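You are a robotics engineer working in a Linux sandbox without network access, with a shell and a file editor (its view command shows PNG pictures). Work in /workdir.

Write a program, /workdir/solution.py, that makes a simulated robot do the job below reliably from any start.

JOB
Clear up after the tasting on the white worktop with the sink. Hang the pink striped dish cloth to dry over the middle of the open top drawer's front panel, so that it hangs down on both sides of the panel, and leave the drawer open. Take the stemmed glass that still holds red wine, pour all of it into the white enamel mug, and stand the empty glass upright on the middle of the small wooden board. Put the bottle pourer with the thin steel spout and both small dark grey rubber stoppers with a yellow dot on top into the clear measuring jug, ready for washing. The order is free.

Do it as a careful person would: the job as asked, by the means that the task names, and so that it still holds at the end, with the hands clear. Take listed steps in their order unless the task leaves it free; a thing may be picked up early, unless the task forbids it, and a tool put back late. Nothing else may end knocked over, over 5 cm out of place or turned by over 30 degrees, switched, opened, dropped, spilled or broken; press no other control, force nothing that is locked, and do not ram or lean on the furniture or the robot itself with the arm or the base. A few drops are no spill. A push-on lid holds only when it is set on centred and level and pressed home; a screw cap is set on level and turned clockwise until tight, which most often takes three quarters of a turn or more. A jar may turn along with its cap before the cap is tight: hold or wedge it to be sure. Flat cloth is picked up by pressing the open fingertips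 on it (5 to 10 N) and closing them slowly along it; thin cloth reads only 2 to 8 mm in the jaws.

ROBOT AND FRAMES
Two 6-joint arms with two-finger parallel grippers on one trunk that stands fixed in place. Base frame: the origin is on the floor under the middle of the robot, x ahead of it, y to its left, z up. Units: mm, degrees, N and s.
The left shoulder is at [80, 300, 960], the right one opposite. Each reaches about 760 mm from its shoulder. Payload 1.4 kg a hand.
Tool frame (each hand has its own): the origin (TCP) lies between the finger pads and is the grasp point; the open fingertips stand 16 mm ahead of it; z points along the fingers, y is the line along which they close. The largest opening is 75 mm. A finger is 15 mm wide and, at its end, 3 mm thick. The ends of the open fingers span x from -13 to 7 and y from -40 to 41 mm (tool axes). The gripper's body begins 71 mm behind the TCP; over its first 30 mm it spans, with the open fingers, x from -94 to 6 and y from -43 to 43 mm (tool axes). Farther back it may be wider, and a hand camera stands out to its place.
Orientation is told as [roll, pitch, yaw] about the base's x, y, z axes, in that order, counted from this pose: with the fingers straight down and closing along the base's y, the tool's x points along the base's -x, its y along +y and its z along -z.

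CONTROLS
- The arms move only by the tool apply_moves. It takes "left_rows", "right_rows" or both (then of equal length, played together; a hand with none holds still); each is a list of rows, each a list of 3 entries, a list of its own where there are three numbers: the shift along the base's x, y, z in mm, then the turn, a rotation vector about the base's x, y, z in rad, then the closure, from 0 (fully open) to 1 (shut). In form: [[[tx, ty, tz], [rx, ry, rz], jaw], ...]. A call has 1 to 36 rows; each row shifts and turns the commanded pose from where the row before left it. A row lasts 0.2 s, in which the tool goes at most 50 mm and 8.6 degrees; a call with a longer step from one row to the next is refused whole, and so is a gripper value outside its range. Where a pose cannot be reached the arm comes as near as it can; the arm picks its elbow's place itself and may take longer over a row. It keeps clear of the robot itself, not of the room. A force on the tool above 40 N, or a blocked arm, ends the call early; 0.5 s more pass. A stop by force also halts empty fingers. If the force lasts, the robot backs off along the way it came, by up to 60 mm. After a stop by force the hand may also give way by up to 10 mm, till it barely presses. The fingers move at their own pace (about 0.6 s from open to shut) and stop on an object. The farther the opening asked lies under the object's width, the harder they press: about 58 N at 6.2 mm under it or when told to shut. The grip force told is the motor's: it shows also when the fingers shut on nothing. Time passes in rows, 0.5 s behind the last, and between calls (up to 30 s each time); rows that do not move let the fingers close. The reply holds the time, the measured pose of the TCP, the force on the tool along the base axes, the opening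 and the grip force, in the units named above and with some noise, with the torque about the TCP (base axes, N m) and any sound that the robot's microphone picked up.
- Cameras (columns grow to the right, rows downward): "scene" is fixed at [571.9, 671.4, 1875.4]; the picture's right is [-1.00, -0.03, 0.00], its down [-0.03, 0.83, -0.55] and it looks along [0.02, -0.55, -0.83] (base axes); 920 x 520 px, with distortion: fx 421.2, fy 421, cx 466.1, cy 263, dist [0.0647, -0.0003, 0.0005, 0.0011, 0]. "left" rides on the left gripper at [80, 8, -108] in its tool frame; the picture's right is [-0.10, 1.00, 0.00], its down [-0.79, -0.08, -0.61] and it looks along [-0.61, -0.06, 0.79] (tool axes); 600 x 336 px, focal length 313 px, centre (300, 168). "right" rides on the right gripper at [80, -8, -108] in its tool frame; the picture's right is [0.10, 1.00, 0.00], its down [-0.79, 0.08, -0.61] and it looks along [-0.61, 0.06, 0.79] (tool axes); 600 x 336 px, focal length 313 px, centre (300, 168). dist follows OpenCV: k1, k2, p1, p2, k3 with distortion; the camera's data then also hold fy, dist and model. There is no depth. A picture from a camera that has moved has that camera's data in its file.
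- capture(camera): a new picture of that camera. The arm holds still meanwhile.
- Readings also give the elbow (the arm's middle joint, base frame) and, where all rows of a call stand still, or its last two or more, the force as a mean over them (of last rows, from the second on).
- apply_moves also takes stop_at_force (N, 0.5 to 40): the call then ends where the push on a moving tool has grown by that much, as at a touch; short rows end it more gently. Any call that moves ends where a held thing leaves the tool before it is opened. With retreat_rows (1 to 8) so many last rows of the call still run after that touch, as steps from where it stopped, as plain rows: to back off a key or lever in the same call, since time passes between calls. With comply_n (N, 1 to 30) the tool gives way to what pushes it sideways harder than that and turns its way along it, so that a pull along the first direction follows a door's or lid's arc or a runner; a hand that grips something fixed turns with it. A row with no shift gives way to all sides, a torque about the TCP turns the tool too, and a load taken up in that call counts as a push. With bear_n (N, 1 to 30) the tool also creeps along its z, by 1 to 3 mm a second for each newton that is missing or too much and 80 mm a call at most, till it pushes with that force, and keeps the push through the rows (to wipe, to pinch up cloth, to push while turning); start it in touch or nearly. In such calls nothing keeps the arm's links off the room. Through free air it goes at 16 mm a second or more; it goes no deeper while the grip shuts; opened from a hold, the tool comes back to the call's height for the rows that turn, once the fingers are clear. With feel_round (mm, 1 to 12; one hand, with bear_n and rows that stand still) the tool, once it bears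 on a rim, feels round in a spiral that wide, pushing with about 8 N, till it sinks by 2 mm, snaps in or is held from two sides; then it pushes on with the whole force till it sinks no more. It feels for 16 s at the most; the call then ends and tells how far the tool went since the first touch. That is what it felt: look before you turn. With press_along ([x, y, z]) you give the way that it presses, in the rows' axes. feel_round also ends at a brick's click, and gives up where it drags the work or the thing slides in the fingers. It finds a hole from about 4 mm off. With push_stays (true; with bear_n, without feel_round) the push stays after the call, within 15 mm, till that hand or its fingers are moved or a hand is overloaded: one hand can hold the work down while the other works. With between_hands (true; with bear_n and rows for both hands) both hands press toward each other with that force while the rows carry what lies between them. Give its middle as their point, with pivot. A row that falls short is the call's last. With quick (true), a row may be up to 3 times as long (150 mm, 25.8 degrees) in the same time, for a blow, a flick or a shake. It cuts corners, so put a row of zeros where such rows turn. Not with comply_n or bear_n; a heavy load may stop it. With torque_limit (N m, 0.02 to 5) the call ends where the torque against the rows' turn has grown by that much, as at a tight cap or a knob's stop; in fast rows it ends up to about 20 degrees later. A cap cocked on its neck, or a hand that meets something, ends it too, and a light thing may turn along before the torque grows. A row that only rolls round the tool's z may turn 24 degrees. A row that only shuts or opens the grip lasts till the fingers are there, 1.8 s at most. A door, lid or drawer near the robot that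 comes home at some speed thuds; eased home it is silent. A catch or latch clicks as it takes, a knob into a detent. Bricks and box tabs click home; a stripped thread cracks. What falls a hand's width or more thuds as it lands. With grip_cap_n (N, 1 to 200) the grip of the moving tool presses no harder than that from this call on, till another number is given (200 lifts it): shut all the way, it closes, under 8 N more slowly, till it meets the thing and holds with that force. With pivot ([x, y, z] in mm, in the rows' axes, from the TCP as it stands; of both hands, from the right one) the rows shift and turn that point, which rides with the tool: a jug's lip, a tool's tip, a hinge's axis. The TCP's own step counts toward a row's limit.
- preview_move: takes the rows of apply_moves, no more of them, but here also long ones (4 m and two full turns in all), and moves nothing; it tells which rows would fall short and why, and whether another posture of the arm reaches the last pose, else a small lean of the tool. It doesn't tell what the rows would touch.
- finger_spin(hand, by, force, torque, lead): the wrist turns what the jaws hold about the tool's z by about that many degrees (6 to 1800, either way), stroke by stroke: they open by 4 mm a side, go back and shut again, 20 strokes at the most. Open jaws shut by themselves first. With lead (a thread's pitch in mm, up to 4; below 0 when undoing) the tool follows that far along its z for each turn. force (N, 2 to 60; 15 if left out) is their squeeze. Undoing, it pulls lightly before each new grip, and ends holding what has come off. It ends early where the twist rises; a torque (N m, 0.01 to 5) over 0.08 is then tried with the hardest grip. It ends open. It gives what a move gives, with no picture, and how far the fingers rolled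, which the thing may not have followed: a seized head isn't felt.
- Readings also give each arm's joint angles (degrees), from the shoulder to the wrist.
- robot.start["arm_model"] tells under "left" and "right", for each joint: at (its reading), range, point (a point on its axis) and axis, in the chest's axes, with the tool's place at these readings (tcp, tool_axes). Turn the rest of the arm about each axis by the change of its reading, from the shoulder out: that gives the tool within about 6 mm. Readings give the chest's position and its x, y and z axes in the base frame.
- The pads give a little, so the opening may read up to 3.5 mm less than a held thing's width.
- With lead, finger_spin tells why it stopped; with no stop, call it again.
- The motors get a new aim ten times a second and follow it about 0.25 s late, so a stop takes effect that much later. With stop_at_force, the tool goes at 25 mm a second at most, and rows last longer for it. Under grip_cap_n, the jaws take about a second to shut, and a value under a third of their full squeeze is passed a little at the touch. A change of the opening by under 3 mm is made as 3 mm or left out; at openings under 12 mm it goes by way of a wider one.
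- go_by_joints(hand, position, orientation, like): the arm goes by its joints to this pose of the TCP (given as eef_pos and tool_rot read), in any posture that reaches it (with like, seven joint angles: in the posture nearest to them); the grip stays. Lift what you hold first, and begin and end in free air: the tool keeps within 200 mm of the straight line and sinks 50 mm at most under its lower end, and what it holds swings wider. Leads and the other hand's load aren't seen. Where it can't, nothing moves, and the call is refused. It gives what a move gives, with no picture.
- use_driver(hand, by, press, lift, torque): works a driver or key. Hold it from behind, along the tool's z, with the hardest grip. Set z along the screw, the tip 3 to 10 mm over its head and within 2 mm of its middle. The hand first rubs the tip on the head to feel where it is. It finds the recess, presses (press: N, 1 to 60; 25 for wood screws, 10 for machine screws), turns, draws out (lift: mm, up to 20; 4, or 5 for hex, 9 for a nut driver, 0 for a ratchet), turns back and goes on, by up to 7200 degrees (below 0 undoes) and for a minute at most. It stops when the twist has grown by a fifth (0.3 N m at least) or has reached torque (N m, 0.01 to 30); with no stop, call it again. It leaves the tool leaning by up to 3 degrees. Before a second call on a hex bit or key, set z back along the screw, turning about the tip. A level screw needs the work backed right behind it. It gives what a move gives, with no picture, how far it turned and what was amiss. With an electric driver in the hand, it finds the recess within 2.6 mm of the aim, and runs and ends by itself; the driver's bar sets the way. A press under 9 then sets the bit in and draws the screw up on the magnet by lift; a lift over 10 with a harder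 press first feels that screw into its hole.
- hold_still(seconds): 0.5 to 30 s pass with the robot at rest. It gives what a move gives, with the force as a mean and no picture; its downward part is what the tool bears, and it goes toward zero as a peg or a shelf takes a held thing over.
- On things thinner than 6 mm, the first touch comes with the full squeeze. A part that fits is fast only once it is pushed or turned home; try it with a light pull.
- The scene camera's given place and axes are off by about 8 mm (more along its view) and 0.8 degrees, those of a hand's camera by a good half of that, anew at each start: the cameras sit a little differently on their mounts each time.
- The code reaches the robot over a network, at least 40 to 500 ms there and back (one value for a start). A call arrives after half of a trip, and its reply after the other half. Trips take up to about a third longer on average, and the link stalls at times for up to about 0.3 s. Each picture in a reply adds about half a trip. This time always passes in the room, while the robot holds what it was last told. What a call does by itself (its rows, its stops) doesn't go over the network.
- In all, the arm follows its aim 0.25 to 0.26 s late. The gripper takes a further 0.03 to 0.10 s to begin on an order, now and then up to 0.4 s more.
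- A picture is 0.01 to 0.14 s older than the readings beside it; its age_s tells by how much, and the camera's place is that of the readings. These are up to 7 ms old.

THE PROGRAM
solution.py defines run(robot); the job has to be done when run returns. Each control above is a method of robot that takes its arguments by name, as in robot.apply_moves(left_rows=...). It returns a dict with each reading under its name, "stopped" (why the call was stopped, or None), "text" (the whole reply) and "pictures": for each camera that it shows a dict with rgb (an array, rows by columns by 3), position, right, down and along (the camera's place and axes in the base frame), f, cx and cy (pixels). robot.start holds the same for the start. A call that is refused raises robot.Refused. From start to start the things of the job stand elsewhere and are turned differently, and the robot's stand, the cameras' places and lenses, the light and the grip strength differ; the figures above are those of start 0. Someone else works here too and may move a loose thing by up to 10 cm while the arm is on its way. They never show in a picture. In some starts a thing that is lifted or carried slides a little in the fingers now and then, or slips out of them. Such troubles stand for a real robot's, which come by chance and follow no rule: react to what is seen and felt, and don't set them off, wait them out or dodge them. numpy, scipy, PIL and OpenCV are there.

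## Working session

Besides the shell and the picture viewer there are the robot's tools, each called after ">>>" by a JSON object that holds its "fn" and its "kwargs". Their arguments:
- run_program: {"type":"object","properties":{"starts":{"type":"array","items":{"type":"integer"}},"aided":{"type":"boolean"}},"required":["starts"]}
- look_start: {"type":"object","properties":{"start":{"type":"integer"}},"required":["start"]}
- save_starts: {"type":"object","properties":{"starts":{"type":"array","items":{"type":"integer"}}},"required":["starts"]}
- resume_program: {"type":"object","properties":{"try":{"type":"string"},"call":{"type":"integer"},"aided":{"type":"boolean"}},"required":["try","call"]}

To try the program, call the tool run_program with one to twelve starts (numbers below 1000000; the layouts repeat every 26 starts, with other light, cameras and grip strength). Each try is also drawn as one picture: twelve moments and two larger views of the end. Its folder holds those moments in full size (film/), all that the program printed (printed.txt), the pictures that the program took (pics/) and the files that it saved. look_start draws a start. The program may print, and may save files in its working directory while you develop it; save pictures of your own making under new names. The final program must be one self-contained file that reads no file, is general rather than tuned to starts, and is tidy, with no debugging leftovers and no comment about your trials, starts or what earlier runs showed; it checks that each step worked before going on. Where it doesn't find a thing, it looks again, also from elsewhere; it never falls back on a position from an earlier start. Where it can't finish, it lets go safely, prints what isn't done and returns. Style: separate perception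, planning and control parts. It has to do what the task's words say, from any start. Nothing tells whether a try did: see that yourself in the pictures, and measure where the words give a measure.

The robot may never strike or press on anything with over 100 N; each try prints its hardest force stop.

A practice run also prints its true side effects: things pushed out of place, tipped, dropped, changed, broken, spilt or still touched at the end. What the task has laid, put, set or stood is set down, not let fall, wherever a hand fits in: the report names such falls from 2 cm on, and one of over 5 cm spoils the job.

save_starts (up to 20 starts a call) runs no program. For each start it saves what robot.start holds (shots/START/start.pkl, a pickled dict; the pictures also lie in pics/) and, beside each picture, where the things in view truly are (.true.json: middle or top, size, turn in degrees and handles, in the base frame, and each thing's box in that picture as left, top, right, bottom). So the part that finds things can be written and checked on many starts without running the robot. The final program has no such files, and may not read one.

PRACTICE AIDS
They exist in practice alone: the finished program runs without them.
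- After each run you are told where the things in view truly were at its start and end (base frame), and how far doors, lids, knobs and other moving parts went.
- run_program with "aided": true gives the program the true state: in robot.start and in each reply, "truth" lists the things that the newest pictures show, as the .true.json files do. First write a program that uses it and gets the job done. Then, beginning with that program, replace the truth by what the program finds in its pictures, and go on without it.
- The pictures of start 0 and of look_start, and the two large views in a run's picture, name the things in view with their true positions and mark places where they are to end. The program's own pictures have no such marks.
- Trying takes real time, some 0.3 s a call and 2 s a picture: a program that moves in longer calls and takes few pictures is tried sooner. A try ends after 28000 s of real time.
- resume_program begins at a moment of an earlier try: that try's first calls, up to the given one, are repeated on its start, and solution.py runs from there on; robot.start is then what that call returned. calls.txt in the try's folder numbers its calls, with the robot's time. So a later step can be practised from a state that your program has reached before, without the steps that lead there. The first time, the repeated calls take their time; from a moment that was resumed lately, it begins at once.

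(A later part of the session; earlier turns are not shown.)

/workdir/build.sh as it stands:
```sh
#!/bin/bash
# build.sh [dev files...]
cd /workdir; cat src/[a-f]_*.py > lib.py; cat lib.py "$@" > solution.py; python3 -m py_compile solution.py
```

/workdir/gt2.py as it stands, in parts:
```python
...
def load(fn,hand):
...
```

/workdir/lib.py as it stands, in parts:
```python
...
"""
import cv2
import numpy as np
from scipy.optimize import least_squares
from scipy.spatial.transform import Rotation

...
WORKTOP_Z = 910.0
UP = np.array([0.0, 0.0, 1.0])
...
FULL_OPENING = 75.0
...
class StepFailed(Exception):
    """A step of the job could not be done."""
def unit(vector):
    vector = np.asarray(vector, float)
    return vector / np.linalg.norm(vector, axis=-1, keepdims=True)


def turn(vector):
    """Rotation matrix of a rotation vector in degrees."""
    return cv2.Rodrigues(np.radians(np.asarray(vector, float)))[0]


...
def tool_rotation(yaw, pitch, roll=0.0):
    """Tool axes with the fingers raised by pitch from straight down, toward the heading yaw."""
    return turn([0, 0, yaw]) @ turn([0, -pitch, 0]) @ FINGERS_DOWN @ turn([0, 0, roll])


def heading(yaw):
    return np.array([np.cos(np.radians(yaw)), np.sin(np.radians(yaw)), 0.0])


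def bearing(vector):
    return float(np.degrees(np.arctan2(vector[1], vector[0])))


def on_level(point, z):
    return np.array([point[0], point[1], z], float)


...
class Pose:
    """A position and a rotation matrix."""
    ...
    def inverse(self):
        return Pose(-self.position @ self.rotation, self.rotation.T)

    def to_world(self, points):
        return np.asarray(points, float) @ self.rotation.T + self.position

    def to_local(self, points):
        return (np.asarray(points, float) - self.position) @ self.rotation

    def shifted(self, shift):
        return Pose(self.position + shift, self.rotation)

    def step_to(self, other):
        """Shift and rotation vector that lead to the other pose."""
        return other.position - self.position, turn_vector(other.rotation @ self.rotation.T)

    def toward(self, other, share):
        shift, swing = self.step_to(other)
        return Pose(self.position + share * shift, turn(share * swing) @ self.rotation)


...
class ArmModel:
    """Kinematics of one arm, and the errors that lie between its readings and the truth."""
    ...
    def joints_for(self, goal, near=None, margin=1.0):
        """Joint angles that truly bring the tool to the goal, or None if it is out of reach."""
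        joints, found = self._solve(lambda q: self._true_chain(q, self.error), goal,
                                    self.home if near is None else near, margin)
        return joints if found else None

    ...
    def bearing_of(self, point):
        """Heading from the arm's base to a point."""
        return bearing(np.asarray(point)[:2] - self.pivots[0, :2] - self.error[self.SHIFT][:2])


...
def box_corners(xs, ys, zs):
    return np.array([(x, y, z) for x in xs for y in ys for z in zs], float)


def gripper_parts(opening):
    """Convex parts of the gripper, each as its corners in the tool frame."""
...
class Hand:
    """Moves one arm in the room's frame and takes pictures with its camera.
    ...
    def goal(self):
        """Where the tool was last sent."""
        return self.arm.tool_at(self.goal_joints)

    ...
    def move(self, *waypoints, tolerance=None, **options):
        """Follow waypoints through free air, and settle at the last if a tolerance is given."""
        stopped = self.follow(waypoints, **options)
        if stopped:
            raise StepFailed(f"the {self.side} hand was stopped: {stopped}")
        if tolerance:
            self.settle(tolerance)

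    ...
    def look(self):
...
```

View /workdir/v/a.png

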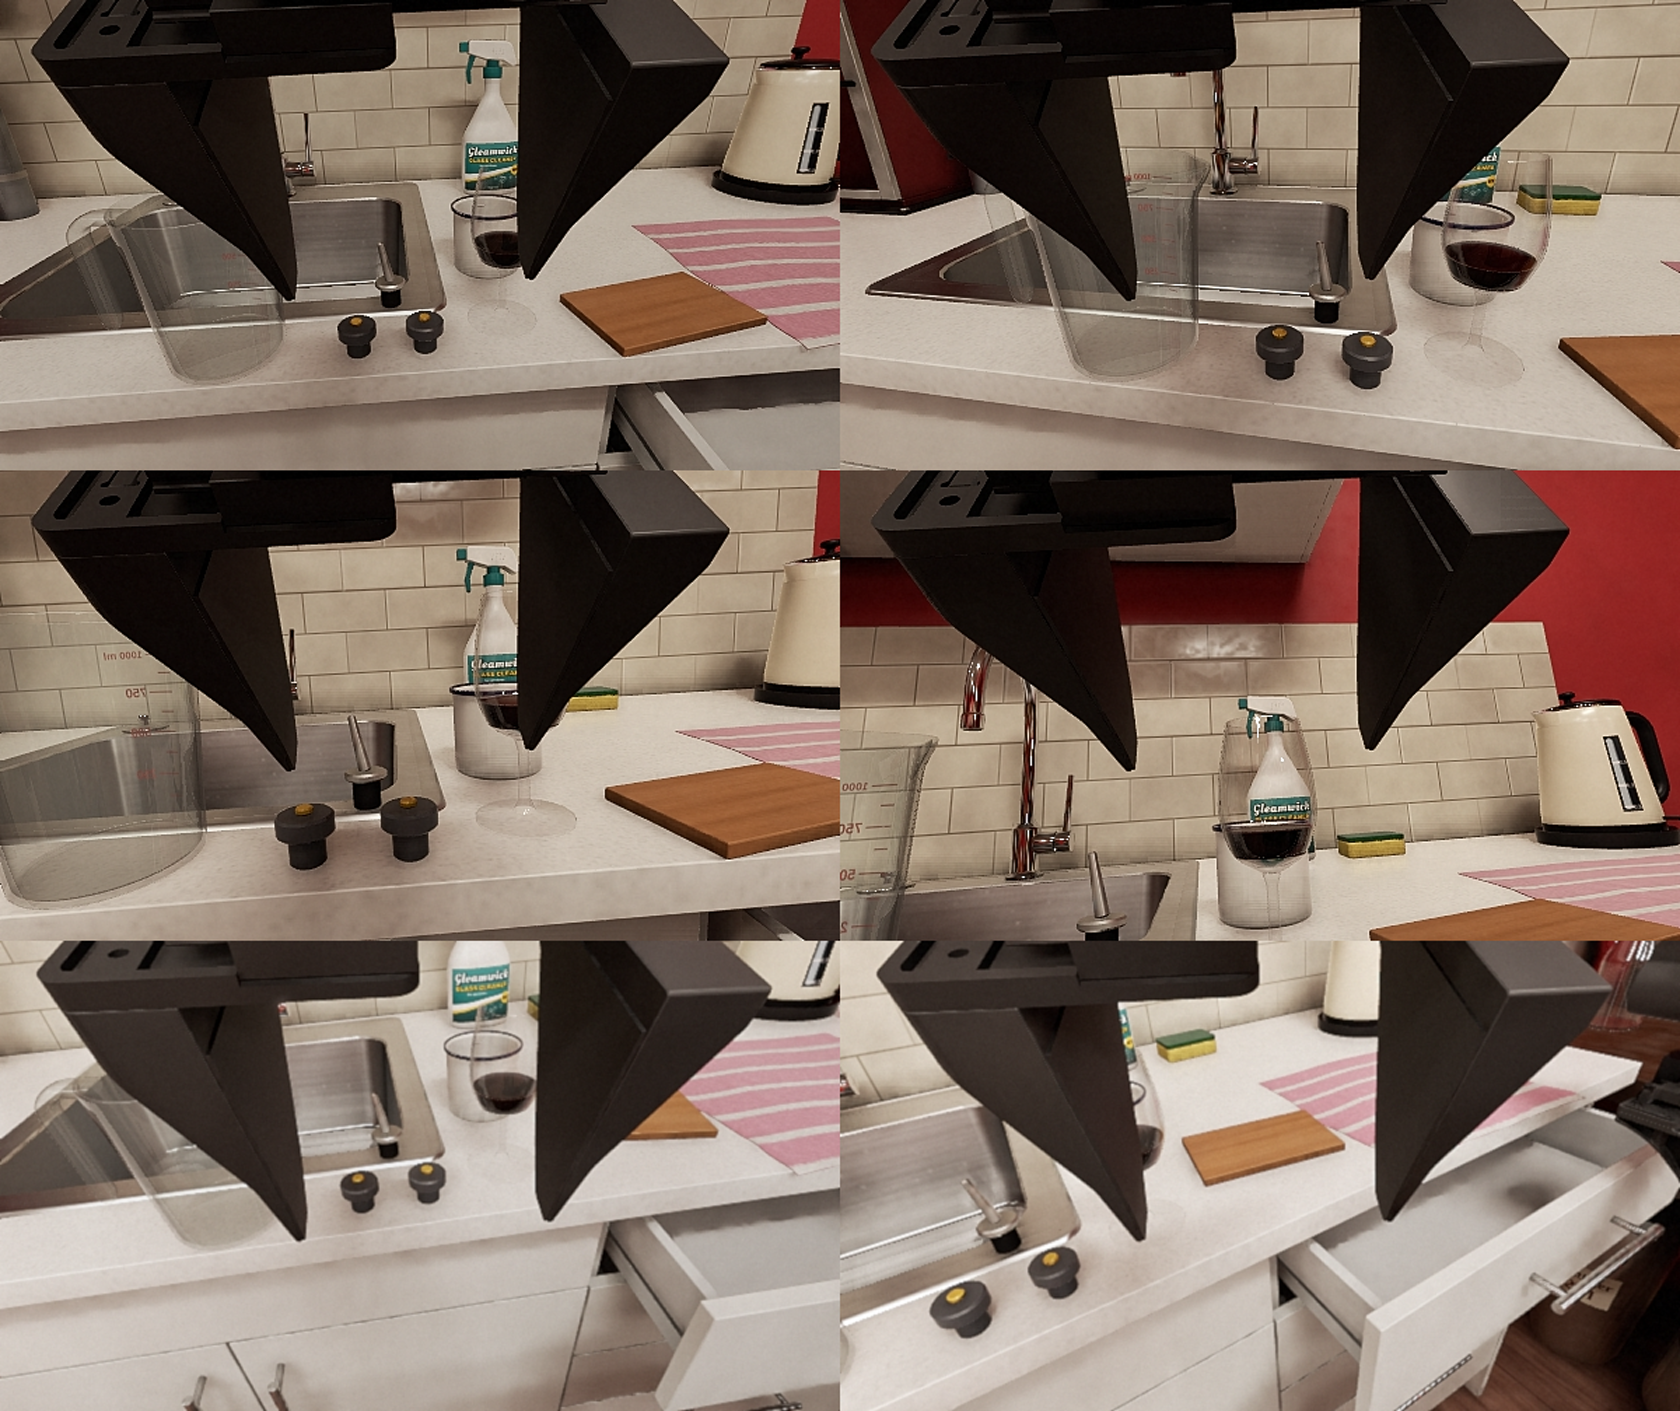

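```bash
cd /workdir; cat > src/a_things.py <<'E'


class Shape:
    """A round thing, given by its profile of (height, radius) from the foot up.

    rings are its visible circular edges as (height, radius, arc), where arc is the part that
    shows: "near", "far" or "all". marks are (colour, height, radius) of what it shows inside.
    """

    MARGIN = 60

    def __init__(self, name, profile, rings=(), marks=(), hollow=False, bulges=()):
        self.name, self.rings, self.marks = name, rings, marks
        self.profile = np.array(profile, float)
        self.height, self.radius = self.profile.max(0)
        size = int(self.height) + 2 * self.MARGIN, int(self.radius) + 2 * self.MARGIN
        free = np.ones(size, np.uint8)
        wall = [(0, 0)] + list(profile) + ([] if hollow else [(self.height, 0)])
        lines = [np.round(np.array(line)[:, ::-1] + [0, self.MARGIN]).astype(np.int32)
                 for line in (wall, *bulges)]
        cv2.polylines(free, lines, False, 0)
        if not hollow:
            cv2.fillPoly(free, lines[:1], 0)
        self._distance = cv2.distanceTransform(free, cv2.DIST_L2, cv2.DIST_MASK_PRECISE)

    def distance(self, points):
        """Distance of points, given in the thing's frame, from its surface."""
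        rows, columns = self._distance.shape
        row = np.clip(points[..., 2] + self.MARGIN + 0.5, 0, rows - 1).astype(int)
        column = np.minimum(np.hypot(points[..., 0], points[..., 1]) + 0.5, columns - 1).astype(int)
        return self._distance[row, column]

    def surface(self):
        """Points on its surface, in its own frame."""
        return np.array([radius * heading(yaw) + height * UP
                         for height, radius in self.profile for yaw in range(0, 360, 15)])


GLASS = Shape(
    "glass", [(0, 33.5), (2, 33.5), (8, 4.5), (57, 4.5), (68, 22), (83, 28.5), (100, 32), (125, 30), (152, 23.5)],
    rings=[(1, 33.5, "all"), (152, 23.5, "all")], marks=[("wine", 76, 14)])
MUG = Shape(
    "mug", [(0, 41), (5, 42), (80, 43)],
    rings=[(1, 41, "near"), (79, 42, "all")], marks=[("white", 40, 25)])
STOPPER = Shape(
    "stopper", [(0, 10.5), (18, 10.5), (18, 17), (29, 17), (34, 5)],
    rings=[(0, 10.5, "near"), (29, 17, "far")], marks=[("dark", 18, 8), ("yellow", 33, 1.5)])
POURER = Shape(
    "pourer", [(2, 10), (25, 10), (25, 16), (30, 16), (33, 5), (73, 3)],
    rings=[(2, 10, "near"), (25, 16, "near"), (30, 16, "far")], marks=[("dark", 8, 5)],
    bulges=[[(33, 5), (73, 11)]])
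JUG = Shape(
    "jug", [(1, 49), (147, 59)], rings=[(2, 49, "all"), (147, 59, "all")], hollow=True,
    bulges=[[(120, 57), (147, 72), (147, 59)]])
BOARD = Shape("board", [(0, 90), (10, 90)])
BOARD_SIZE = 160.0, 100.0
CLOTH_LENGTH = 300.0
PANEL_TOP_Z, PANEL_WIDTH, PANEL_THICKNESS, PANEL_HEIGHT = 878.0, 594.0, 19.0, 135.0


class Thing:
    """A shape at a pose: that of its foot in the room, or in the tool's frame while it is held."""

    def __init__(self, shape, pose):
        self.shape, self.pose = shape, pose

    @property
    def foot(self):
        return self.pose.position

    @property
    def top(self):
        return self.pose.to_world(self.shape.height * UP)

    def seen_from(self, frame):
        return Thing(self.shape, frame.inverse() @ self.pose)

    def carried_by(self, frame):
        return Thing(self.shape, frame @ self.pose)


def standing(shape, place, z=WORKTOP_Z):
    return Thing(shape, Pose(on_level(place, z), np.eye(3)))
E
cat > src/d_plan.py <<'E'


# ======================================================================================
# Planning
# ======================================================================================

REACH_MARGIN = 6.0
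AMPLE_CLEARANCE = 15.0
LEAST_CLEARANCE = 3.0


def eased_path(waypoints, speed, swing):
    """Poses, one a row, along the waypoints, with a gentle start and stop."""
    legs = []
    for start, end in zip(waypoints, waypoints[1:]):
        shift, swing_vector = start.step_to(end)
        legs.append(max(np.linalg.norm(shift) / speed, np.linalg.norm(swing_vector) / swing, 1e-6))
    marks = np.r_[0.0, np.cumsum(legs)]
    rows = int(np.ceil(marks[-1])) + 2
    pace = np.minimum(np.minimum(np.arange(1, rows + 1), np.arange(rows, 0, -1)), 3)
    poses = []
    for along in marks[-1] * np.cumsum(pace) / pace.sum():
        leg = min(np.searchsorted(marks, along, side="right"), len(legs)) - 1
        poses.append(waypoints[leg].toward(waypoints[leg + 1], (along - marks[leg]) / legs[leg]))
    return poses


def joint_path(arm, poses, near=None, margin=0.0):
    """Joint angles for each pose, or None if one is out of reach."""
    path = []
    for pose in poses:
        near = arm.joints_for(pose, near, margin)
        if near is None:
            return None
        path.append(near)
    return path


def within_reach(arm, position, yaw, pitch, highest=100.0):
    """The pose at this place with the fingers raised no more than the reach demands, or None."""
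    for raised in np.arange(pitch, highest + 1.0, 4.0):
        pose = Pose(position, tool_rotation(yaw, raised))
        if arm.joints_for(pose, margin=REACH_MARGIN + 6.0) is not None:
            return pose
    return None


def hull_points(corners, spacing):
    """Points spread over the surface of a convex body."""
    points = []
    for triangle in corners[ConvexHull(corners).simplices]:
        steps = int(np.linalg.norm(triangle - np.roll(triangle, 1, 0), axis=1).max() / spacing) + 1
        shares = np.array([(i, j, steps - i - j) for i in range(steps + 1) for j in range(steps + 1 - i)])
        points.append(shares @ triangle / steps)
    points = np.vstack(points)
    return points[np.unique(np.round(points / spacing), axis=0, return_index=True)[1]]


def hand_points(opening, held=None):
    """Surface points of the gripper, its camera, the wrist and a held thing, in the tool frame."""
    wrist = np.array([[-44, 0, z] + 34 * heading(yaw) for z in (-86, -250) for yaw in range(0, 360, 45)])
    camera = box_corners((76, 104), (-20, 20), (-134, -106))
    stalk = box_corners((-10, 76), (-12, 12), (-134, -112))
    parts = [hull_points(part, 5.0) for part in gripper_parts(opening)]
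    parts += [hull_points(part, 10.0) for part in (wrist, camera, stalk)]
    return np.vstack(parts + ([held.pose.to_world(held.shape.surface())] if held else []))


class Room:
    """What the hands have to keep clear of: the furniture and the things on the worktop."""

    FURNITURE_ALLOWANCE = 7.0

    def __init__(self, front_x, panel, things):
        self.front_x, self.panel, self.things = front_x, panel, list(things)

    def without(self, *things):
        return Room(self.front_x, self.panel, [t for t in self.things if t not in things])

    def clearance(self, poses, points):
        """The least gap between the room and the tool's points at these poses."""
        x, y, z = (world := np.vstack([pose.to_world(points) for pose in poses])).T
        gap = np.maximum(self.front_x - x, z - WORKTOP_Z).min()
        if self.panel is not None:
            beside = np.abs(y - self.panel[1]) - PANEL_WIDTH / 2
            gap = min(gap, np.max([self.panel[0] - 50.0 - x, beside, z - PANEL_TOP_Z], axis=0).min())
        gap += self.FURNITURE_ALLOWANCE
        for thing in self.things:
            reach = thing.shape.radius + thing.shape.MARGIN
            near = world[(np.abs(x - thing.foot[0]) < reach) & (np.abs(y - thing.foot[1]) < reach)]
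            if len(near):
                allowance = self.FURNITURE_ALLOWANCE if thing.shape is BOARD else 0.0
                gap = min(gap, thing.shape.distance(thing.pose.to_local(near)).min() + allowance)
        return float(min(gap, AMPLE_CLEARANCE))

    def path_clearance(self, waypoints, points):
        return self.clearance(waypoints[:1] + eased_path(waypoints, 12.0, 5.0), points)


def best_plan(arm, options, what):
    """Of (merit, clearance, poses), the poses with the best merit and clearance that are in reach."""
    for _, clearance, poses in sorted(options, key=lambda option: -option[0] - option[1]):
        if clearance >= LEAST_CLEARANCE and joint_path(arm, poses, margin=REACH_MARGIN):
            return poses
    raise StepFailed(f"no free way within reach {what}")


def plan_transit(arm, room, start, goal, points, level=False):
    """Waypoints from start to goal, over or round the things; with level the tilt is kept."""
    def via(pose, z, back):
        yaw = arm.bearing_of(pose.position)
        moved = Pose(on_level(pose.position - back * heading(yaw), z), pose.rotation)
        if level or arm.joints_for(moved, margin=REACH_MARGIN) is not None:
            return moved
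        return within_reach(arm, moved.position, yaw, np.degrees(np.arccos(-pose.rotation[2, 2])))

    def detours():
        yield [goal]
        heights = start.position[2], goal.position[2]
        for lift, back in sorted(product((0, 40, 80, 130, 190), (0, 50, 100, 160)), key=sum):
            yield [via(start, max(heights) + lift, back), via(goal, max(heights) + lift, back), goal]
            if back:
                yield [via(start, heights[0], back), via(start, max(heights) + lift, back),
                       via(goal, max(heights) + lift, back), via(goal, heights[1], back), goal]

    wanted = min(room.clearance([start], points), room.clearance([goal], points)) - 1.5
    best, best_clearance = None, min(LEAST_CLEARANCE, wanted)
    for waypoints in detours():
        if None in waypoints:
            continue
        clearance = room.path_clearance([start] + waypoints, points)
        if clearance >= best_clearance and joint_path(arm, eased_path([start] + waypoints, 30.0, 8.0)):
            best, best_clearance = waypoints, clearance
            if clearance >= wanted:
                break
    if best is None:
        raise StepFailed(f"no free way for the {arm.side} hand to {np.round(goal.position)}")
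    return best


def plan_pick(arm, room, point, opening):
    """Poses before, at and after the grip on a small thing."""
    points, options = hand_points(opening), []
    for swing, pitch, lean in product((0, -15, 15, -30, 30), (34, 40, 46, 52, 58), (0, -12, 12)):
        yaw = arm.bearing_of(point) + swing
        grip = Pose(point, turn(lean * heading(yaw)) @ tool_rotation(yaw, pitch))
        poses = [grip.shifted(-45.0 * grip.rotation[:, 2]), grip, grip.shifted(25.0 * UP - 15.0 * heading(yaw))]
        merit = -abs(swing) / 15.0 - abs(pitch - 40) / 10.0 - abs(lean) / 4.0
        options.append((merit, room.clearance(poses, points), poses))
    return best_plan(arm, options, "to pick it up")


def plan_release_in_jug(arm, room, jug, held, width, opening):
    """Poses over the jug and as deep in its mouth as the hand fits."""
    shut, opened, options = hand_points(width, held), hand_points(opening), []
    yaw = arm.bearing_of(jug.top)
    hang = jug.top[2] + 45.0
    over = within_reach(arm, on_level(jug.top, hang), yaw, 52.0)
    if over is None:
        raise StepFailed("the jug is out of reach")
    for pitch, depth, ahead in product((44, 48, 52, 58, 66), range(0, 44, 6), (0, 8, 16)):
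        inside = Pose(jug.top - depth * UP + ahead * heading(yaw), tool_rotation(yaw, pitch))
        way = [over.toward(inside, share) for share in (0.0, 0.5, 1.0)]
        clearance = min(room.clearance(way, shut), room.clearance(way[1:], opened))
        options.append((depth / 3.0, min(clearance, 11.0), [over, inside]))
    return best_plan(arm, [option for option in options if option[1] > 6.0], "into the jug")


GLASS_GRIP_HEIGHT = 105.0


def plan_glass_grip(arm, room, glass, board):
    """Poses before, at and after the grip on the bowl, such that the glass can go on the board."""
    points, options = hand_points(FULL_OPENING), []
    for swing, pitch in product((0, -12, 12, -24, 24), (80, 83, 86, 89)):
        yaw = arm.bearing_of(glass.foot) + swing
        grip = Pose(glass.foot + GLASS_GRIP_HEIGHT * UP + 2.0 * heading(yaw), tool_rotation(yaw, pitch))
        poses = [grip.shifted(-75.0 * heading(yaw)), grip, grip.shifted(40.0 * UP)]
        on_board = Pose(board.top + GLASS_GRIP_HEIGHT * UP, tool_rotation(arm.bearing_of(board.top), pitch))
        reaches_board = arm.joints_for(on_board.shifted(20.0 * UP), margin=REACH_MARGIN) is not None
        merit = -abs(swing) / 12.0 - abs(pitch - 83) / 3.0 + 6.0 * reaches_board
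        options.append((merit, room.without(glass).clearance(poses, points), poses))
    return best_plan(arm, options, "to the glass")


def plan_pour(arm, room, held, width, mug):
    """Poses that roll the glass over, its lip above the mug's middle and as low as is safe."""
    points, plans = hand_points(width, held), []
    upright = np.degrees(np.arctan2(-held.pose.rotation[0, 2], -held.pose.rotation[2, 2]))

    def pouring(yaw, pitch, roll, nearer, height):
        rotation = tool_rotation(yaw, upright + min(1.0, abs(roll) / 50.0) * (pitch - upright), roll)
        glass = held.carried_by(Pose(np.zeros(3), rotation))
        axis = glass.pose.rotation[:, 2]
        lip = glass.top + GLASS.profile[-1, 1] * unit(axis * axis[2] - UP)
        target = mug.top + height * UP - 8.0 * unit(axis * [1, 1, 0]) - nearer * heading(yaw)
        return Pose(target - lip, rotation)

    for side, (pitch, nearer) in product((-1, 1), ((92, 6), (97, 8), (100, 14), (104, 20))):
        yaw = arm.bearing_of(mug.top) + 4.0 * side
        poses, excess = [], 0.0
        for roll, lowest in ((30, 110), (45, 80), (60, 55), (70, 45), (80, 38), (90, 32),
                             (100, 28), (106, 26), (111, 26), (115, 26), (119, 26), (123, 26)):
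            choices = (pouring(yaw, pitch, side * roll, nearer, lowest + extra) for extra in range(0, 61, 4))
            pose = next((pose for pose in choices if room.clearance([pose], points) >= 12.0), None)
            joints = None if pose is None else arm.joints_for(pose, margin=0.5)
            if joints is None or joints[2] < arm.limits[2, 0] + REACH_MARGIN:
                break
            poses.append(pose)
            excess = max(excess, pose.position[2] - pouring(yaw, pitch, side * roll, nearer, lowest).position[2])
        if len(poses) >= 8:
            plans.append((2.0 * min(len(poses), 11) - nearer / 4.0 - excess / 8.0 - side, poses))
    if not plans:
        raise StepFailed("the mug is out of reach for pouring")
    return max(plans, key=lambda plan: plan[0])[1]


def plan_set_down(arm, room, held, width, board):
    """Poses over the board's middle, with the glass standing on it, and drawn back from it."""
    shut, opened, options = hand_points(width), hand_points(FULL_OPENING), []
    upright = held.pose.inverse()
    for swing, nearer in product((0, -10, 10, -20, 20), (0, 4, 8, 12, 18)):
        yaw = arm.bearing_of(board.top) + swing
        facing = turn((yaw - bearing(upright.rotation[:, 2])) * UP)
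        down = Pose(board.top - nearer * heading(yaw), facing) @ upright
        poses = [down.shifted(25.0 * UP - 3.0 * heading(yaw)), down, down.shifted(4.0 * UP - 75.0 * heading(yaw))]
        clearance = min(room.clearance(poses[:2], shut), room.clearance(poses[1:], opened))
        options.append((-abs(swing) / 10.0 - nearer, clearance, poses))
    return best_plan(arm, options, "to the board")
E
sed -i 's/^import cv2$/from itertools import product\n\nimport cv2/; s/^from scipy.spatial.transform import Rotation/from scipy.spatial import ConvexHull\nfrom scipy.spatial.transform import Rotation/' src/a_model.py
./build.sh; cat > t1.py <<'E'
import pickle,numpy as np,cv2,time
from lib import *
np.set_printoptions(precision=1,suppress=True,linewidth=170)
def desc(p):
    z=p.rotation[:,2]; return p.position.round(), round(bearing(z)), round(np.degrees(np.arccos(-z[2]))), round(np.degrees(np.arcsin(p.rotation[2,1])))
st=pickle.load(open('shots/0/start.pkl','rb'))
for shift,dy,b in ((0,0,(641,44)),(-26,0,(728,38)),(-26,-50,(691,-4))):
    A=ArmModel(st,'left'); A.error[9]=shift
    g,m,s1,s2,p,j=[standing(s,(x,y+dy)) for s,x,y in((GLASS,650,200),(MUG,769,190),(STOPPER,610,280),(STOPPER,610,340),(POURER,687,310),(JUG,629,460))]
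    j.pose.rotation=turn([0,-2.2,0]); bd=standing(BOARD,b)
    room=Room(575,(472,-209+dy),[g,m,s1,s2,p,j,bd]); t=time.time()
    P=plan_glass_grip(A,room,g,bd); print('grip',desc(P[1]),room.without(g).clearance(P,hand_points(75)),round(time.time()-t,1))
    held=g.seen_from(P[1]); room=room.without(g)
    Q=plan_pour(A,room,held,63,m); print('pour',len(Q),[desc(q)[0] for q in Q[2::2]],desc(Q[-1]),round(time.time()-t,1))
    print('transit',[desc(q) for q in plan_transit(A,room,P[2],Q[0],hand_points(63,held),True)])
    S=plan_set_down(A,room,held,63,bd); print('set',desc(S[1]),held.carried_by(S[1]).foot,room.clearance(S,hand_points(75)),round(time.time()-t,1))
    print('transit',[desc(q) for q in plan_transit(A,room,Q[0],S[0],hand_points(63,held),True)])
    room.things.append(held.carried_by(S[1])); cur=S[2]
    for th,h,w in((s1,25,27),(s2,25,27),(p,29,30)):
        P=plan_pick(A,room.without(th),th.foot+h*UP,52); print('pick',desc(P[1]),room.without(th).clearance(P,hand_points(52)),round(time.time()-t,1))
        print('  transit',[desc(q) for q in plan_transit(A,room,cur,P[0],hand_points(52))])
        room=room.without(th); held=th.seen_from(P[1])
        J=plan_release_in_jug(A,room,j,held,w,41); print('  jug',desc(J[0]),desc(J[1]),room.clearance(J,hand_points(41)),round(time.time()-t,1))
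        print('  transit',[desc(q) for q in plan_transit(A,room,P[2],J[0],hand_points(w,held))],round(time.time()-t,1)); cur=J[0]
E
python3 t1.py
```

```text
grip (array([ 652.,  200., 1015.]), -10, 83, 0) 15.0 0.2
pour 10 [array([ 761.,  131., 1051.]), array([ 760.,  133., 1051.]), array([ 760.,  141., 1069.]), array([ 761.,  148., 1083.])] (array([ 761.,  151., 1089.]), -13, 92, -65) 1.9
transit [(array([ 603.,  208., 1071.]), -10, 83, 0), (array([ 715.,  150., 1071.]), -13, 88, -30), (array([ 764.,  139., 1071.]), -13, 88, -30)]
set (array([ 643.,   43., 1025.]), -24, 83, 0) [641.  44. 920.] 15.0 2.3
transit [(array([ 640.,   44., 1050.]), -24, 83, 0)]
pick (array([610., 280., 935.]), 13, 40, 0) 9.0 2.6
  transit [(array([582., 274., 969.]), 13, 40, 0)]
  jug (array([ 623.,  460., 1102.]), 16, 56, 0) (array([ 639.,  464., 1033.]), 16, 48, 0) 11.180339813232422 3.3
  transit [(array([ 595.,  277., 1102.]), -2, 44, 0), (array([ 623.,  460., 1102.]), 16, 56, 0), (array([ 623.,  460., 1102.]), 16, 56, 0)] 3.4
pick (array([610., 340., 935.]), 34, 58, 0) 15.0 3.6
  transit [(array([ 623.,  460., 1102.]), 16, 56, 0), (array([ 578.,  319., 1102.]), 34, 58, 0), (array([578., 319., 959.]), 34, 58, 0)]
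  jug (array([ 623.,  460., 1102.]), 16, 56, 0) (array([ 639.,  464., 1033.]), 16, 48, 0) 11.180339813232422 4.3
  transit [(array([ 598.,  332., 1102.]), 34, 58, 0), (array([ 623.,  460., 1102.]), 16, 56, 0), (array([ 623.,  460., 1102.]), 16, 56, 0)] 4.5
pick (array([687., 310., 939.]), 1, 46, 0) 15.0 4.7
  transit [(array([ 623.,  460., 1102.]), 16, 56, 0), (array([ 655.,  309., 1102.]), 1, 54, 0), (array([655., 309., 970.]), 1, 46, 0)]
  jug (array([ 623.,  460., 1102.]), 16, 56, 0) (array([ 639.,  464., 1033.]), 16, 48, 0) 11.180339813232422 5.4
  transit [(array([ 672.,  310., 1102.]), 1, 58, 0), (array([ 623.,  460., 1102.]), 16, 56, 0), (array([ 623.,  460., 1102.]), 16, 56, 0)] 5.7
grip (array([ 652.,  200., 1015.]), -9, 83, 0) 15.0 0.3
pour 10 [array([ 762.,  131., 1051.]), array([ 760.,  133., 1051.]), array([ 760.,  141., 1069.]), array([ 761.,  148., 1083.])] (array([ 761.,  151., 1089.]), -13, 92, -65) 1.6
transit [(array([ 603.,  208., 1071.]), -9, 83, 0), (array([ 715.,  150., 1071.]), -13, 88, -30), (array([ 764.,  139., 1071.]), -13, 88, -30)]
set (array([ 730.,   37., 1025.]), -21, 83, 0) [728.  38. 920.] 15.0 2.0
transit [(array([ 727.,   38., 1050.]), -21, 83, 0)]
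pick (array([610., 280., 935.]), 13, 40, 0) 9.0 2.3
  transit [(array([582., 273., 969.]), 13, 40, 0)]
  jug (array([ 623.,  460., 1102.]), 15, 60, 0) (array([ 639.,  464., 1039.]), 15, 52, 0) 12.649110794067383 3.4
  transit [(array([ 595.,  277., 1102.]), -2, 52, 0), (array([ 623.,  460., 1102.]), 15, 60, 0), (array([ 623.,  460., 1102.]), 15, 60, 0)] 3.8
pick (array([610., 340., 935.]), 34, 58, 0) 15.0 4.1
  transit [(array([ 623.,  460., 1102.]), 15, 60, 0), (array([ 578.,  319., 1102.]), 34, 58, 0), (array([578., 319., 959.]), 34, 58, 0)]
  jug (array([ 623.,  460., 1102.]), 15, 60, 0) (array([ 639.,  464., 1039.]), 15, 52, 0) 12.649110794067383 4.9
  transit [(array([ 598.,  332., 1102.]), 34, 58, 0), (array([ 623.,  460., 1102.]), 15, 60, 0), (array([ 623.,  460., 1102.]), 15, 60, 0)] 5.1
pick (array([687., 310., 939.]), 1, 52, 0) 15.0 5.4
  transit [(array([ 623.,  460., 1102.]), 15, 60, 0), (array([ 652.,  309., 1102.]), 1, 60, 0), (array([652., 309., 967.]), 1, 52, 0)]
  jug (array([ 623.,  460., 1102.]), 15, 60, 0) (array([ 639.,  464., 1039.]), 15, 52, 0) 12.649110794067383 6.5
  transit [(array([ 672.,  310., 1102.]), 1, 64, 0), (array([ 623.,  460., 1102.]), 15, 60, 0), (array([ 623.,  460., 1102.]), 15, 60, 0)] 6.7
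grip (array([ 652.,  150., 1015.]), -14, 83, 0) 15.0 0.2
pour 10 [array([ 755.,   83., 1056.]), array([ 750.,   86., 1057.]), array([ 748.,   95., 1074.]), array([ 748.,  102., 1092.])] (array([ 748.,  105., 1094.]), -16, 100, -63) 1.1
transit [(array([ 603.,  161., 1073.]), -14, 83, 0), (array([ 712.,  105., 1073.]), -16, 93, -30), (array([ 760.,   91., 1073.]), -16, 93, -30)]
set (array([ 693.,   -5., 1025.]), -25, 83, 0) [691.  -4. 920.] 15.0 1.5
transit [(array([ 690.,   -4., 1050.]), -25, 83, 0)]
pick (array([610., 230., 935.]), 8, 46, 0) 9.0 1.8
  transit [(array([578., 225., 966.]), 8, 46, 0)]
  jug (array([ 623.,  410., 1102.]), 11, 56, 0) (array([ 631.,  411., 1039.]), 11, 48, 0) 13.03840446472168 2.7
  transit [(array([ 595.,  228., 1102.]), -7, 50, 0), (array([ 623.,  410., 1102.]), 11, 56, 0), (array([ 623.,  410., 1102.]), 11, 56, 0)] 2.9
pick (array([610., 290., 935.]), 29, 58, 0) 14.764822959899902 3.1
  transit [(array([ 623.,  410., 1102.]), 11, 56, 0), (array([ 577.,  271., 1102.]), 29, 58, 0), (array([577., 271., 959.]), 29, 58, 0)]
  jug (array([ 623.,  410., 1102.]), 11, 56, 0) (array([ 631.,  411., 1039.]), 11, 48, 0) 13.03840446472168 4.0
  transit [(array([ 597.,  283., 1102.]), 29, 58, 0), (array([ 623.,  410., 1102.]), 11, 56, 0), (array([ 623.,  410., 1102.]), 11, 56, 0)] 4.1
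pick (array([687., 260., 939.]), -4, 52, 0) 15.0 4.4
  transit [(array([ 623.,  410., 1102.]), 11, 56, 0), (array([ 652.,  262., 1102.]), -4, 60, 0), (array([652., 262., 967.]), -4, 52, 0)]
  jug (array([ 623.,  410., 1102.]), 11, 56, 0) (array([ 631.,  411., 1039.]), 11, 48, 0) 13.03840446472168 5.3
  transit [(array([ 672.,  261., 1102.]), -4, 64, 0), (array([ 623.,  410., 1102.]), 11, 56, 0), (array([ 623.,  410., 1102.]), 11, 56, 0)] 5.5
```

```bash
cd /workdir; cat > x3.py <<'E'
LS=[((400,300,1090),(0,28)),((440,440,1070),(8,36)),((470,350,1030),(22,34)),((490,280,990),(0,40)),((480,200,1060),(-8,40)),((450,80,1050),(-14,38)),((470,230,1010),(-10,66))]
RS=[((360,-260,1000),(0,12)),((350,-200,1090),(8,26)),((490,-220,1040),(8,34)),((420,-80,1080),(30,34)),((500,-150,1060),(42,42))]
def experiment(robot):
    for side,S,y in(('left',LS,300),('right',RS,-300)):
        H=Hand(robot,side); H.move(Pose([385,y,1000],tool_rotation(0,12)))
        for p,o in S: H.move(Pose(p,tool_rotation(*o)),speed=40,swing=8); H.look()
    robot.capture(camera='scene')
E
./build.sh src/dev_log.py x3.py; python3 - <<'E'
from lib import *
import pickle
exec(open('x3.py').read())
st=pickle.load(open('shots/0/start.pkl','rb'))
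for s,S in(('left',LS),('right',RS)):
    A=ArmModel(st,s)
    for p,o in S: print(s,p,np.round(A.joints_for(Pose(p,tool_rotation(*o)))))
E
```

```text
left (400, 300, 1090) [-0.  3. 77. 71. 90.  0.]
left (440, 440, 1070) [-22.   9.  79.  57.  82. -12.]
left (470, 350, 1030) [ -5.  11.  85.  51. 100.  15.]
left (490, 280, 990) [ 3.  8. 99. 32. 92.  2.]
left (480, 200, 1060) [14. 10. 82. 48. 94.  5.]
left (450, 80, 1050) [ 32.  16.  75.  52. 101.  14.]
left (470, 230, 1010) [ 10. -10. 130.  -7.  90.  -0.]
right (360, -260, 1000) [ 7.  5. 93. 69. 92.  7.]
right (350, -200, 1090) [20. -2. 82. 74. 95. 11.]
right (490, -220, 1040) [11. 16. 76. 53. 92.  2.]
right (420, -80, 1080) [32. 15. 68. 63. 91.  1.]
right (500, -150, 1060) [ 14.  18.  71.  51.  72. -21.]
```

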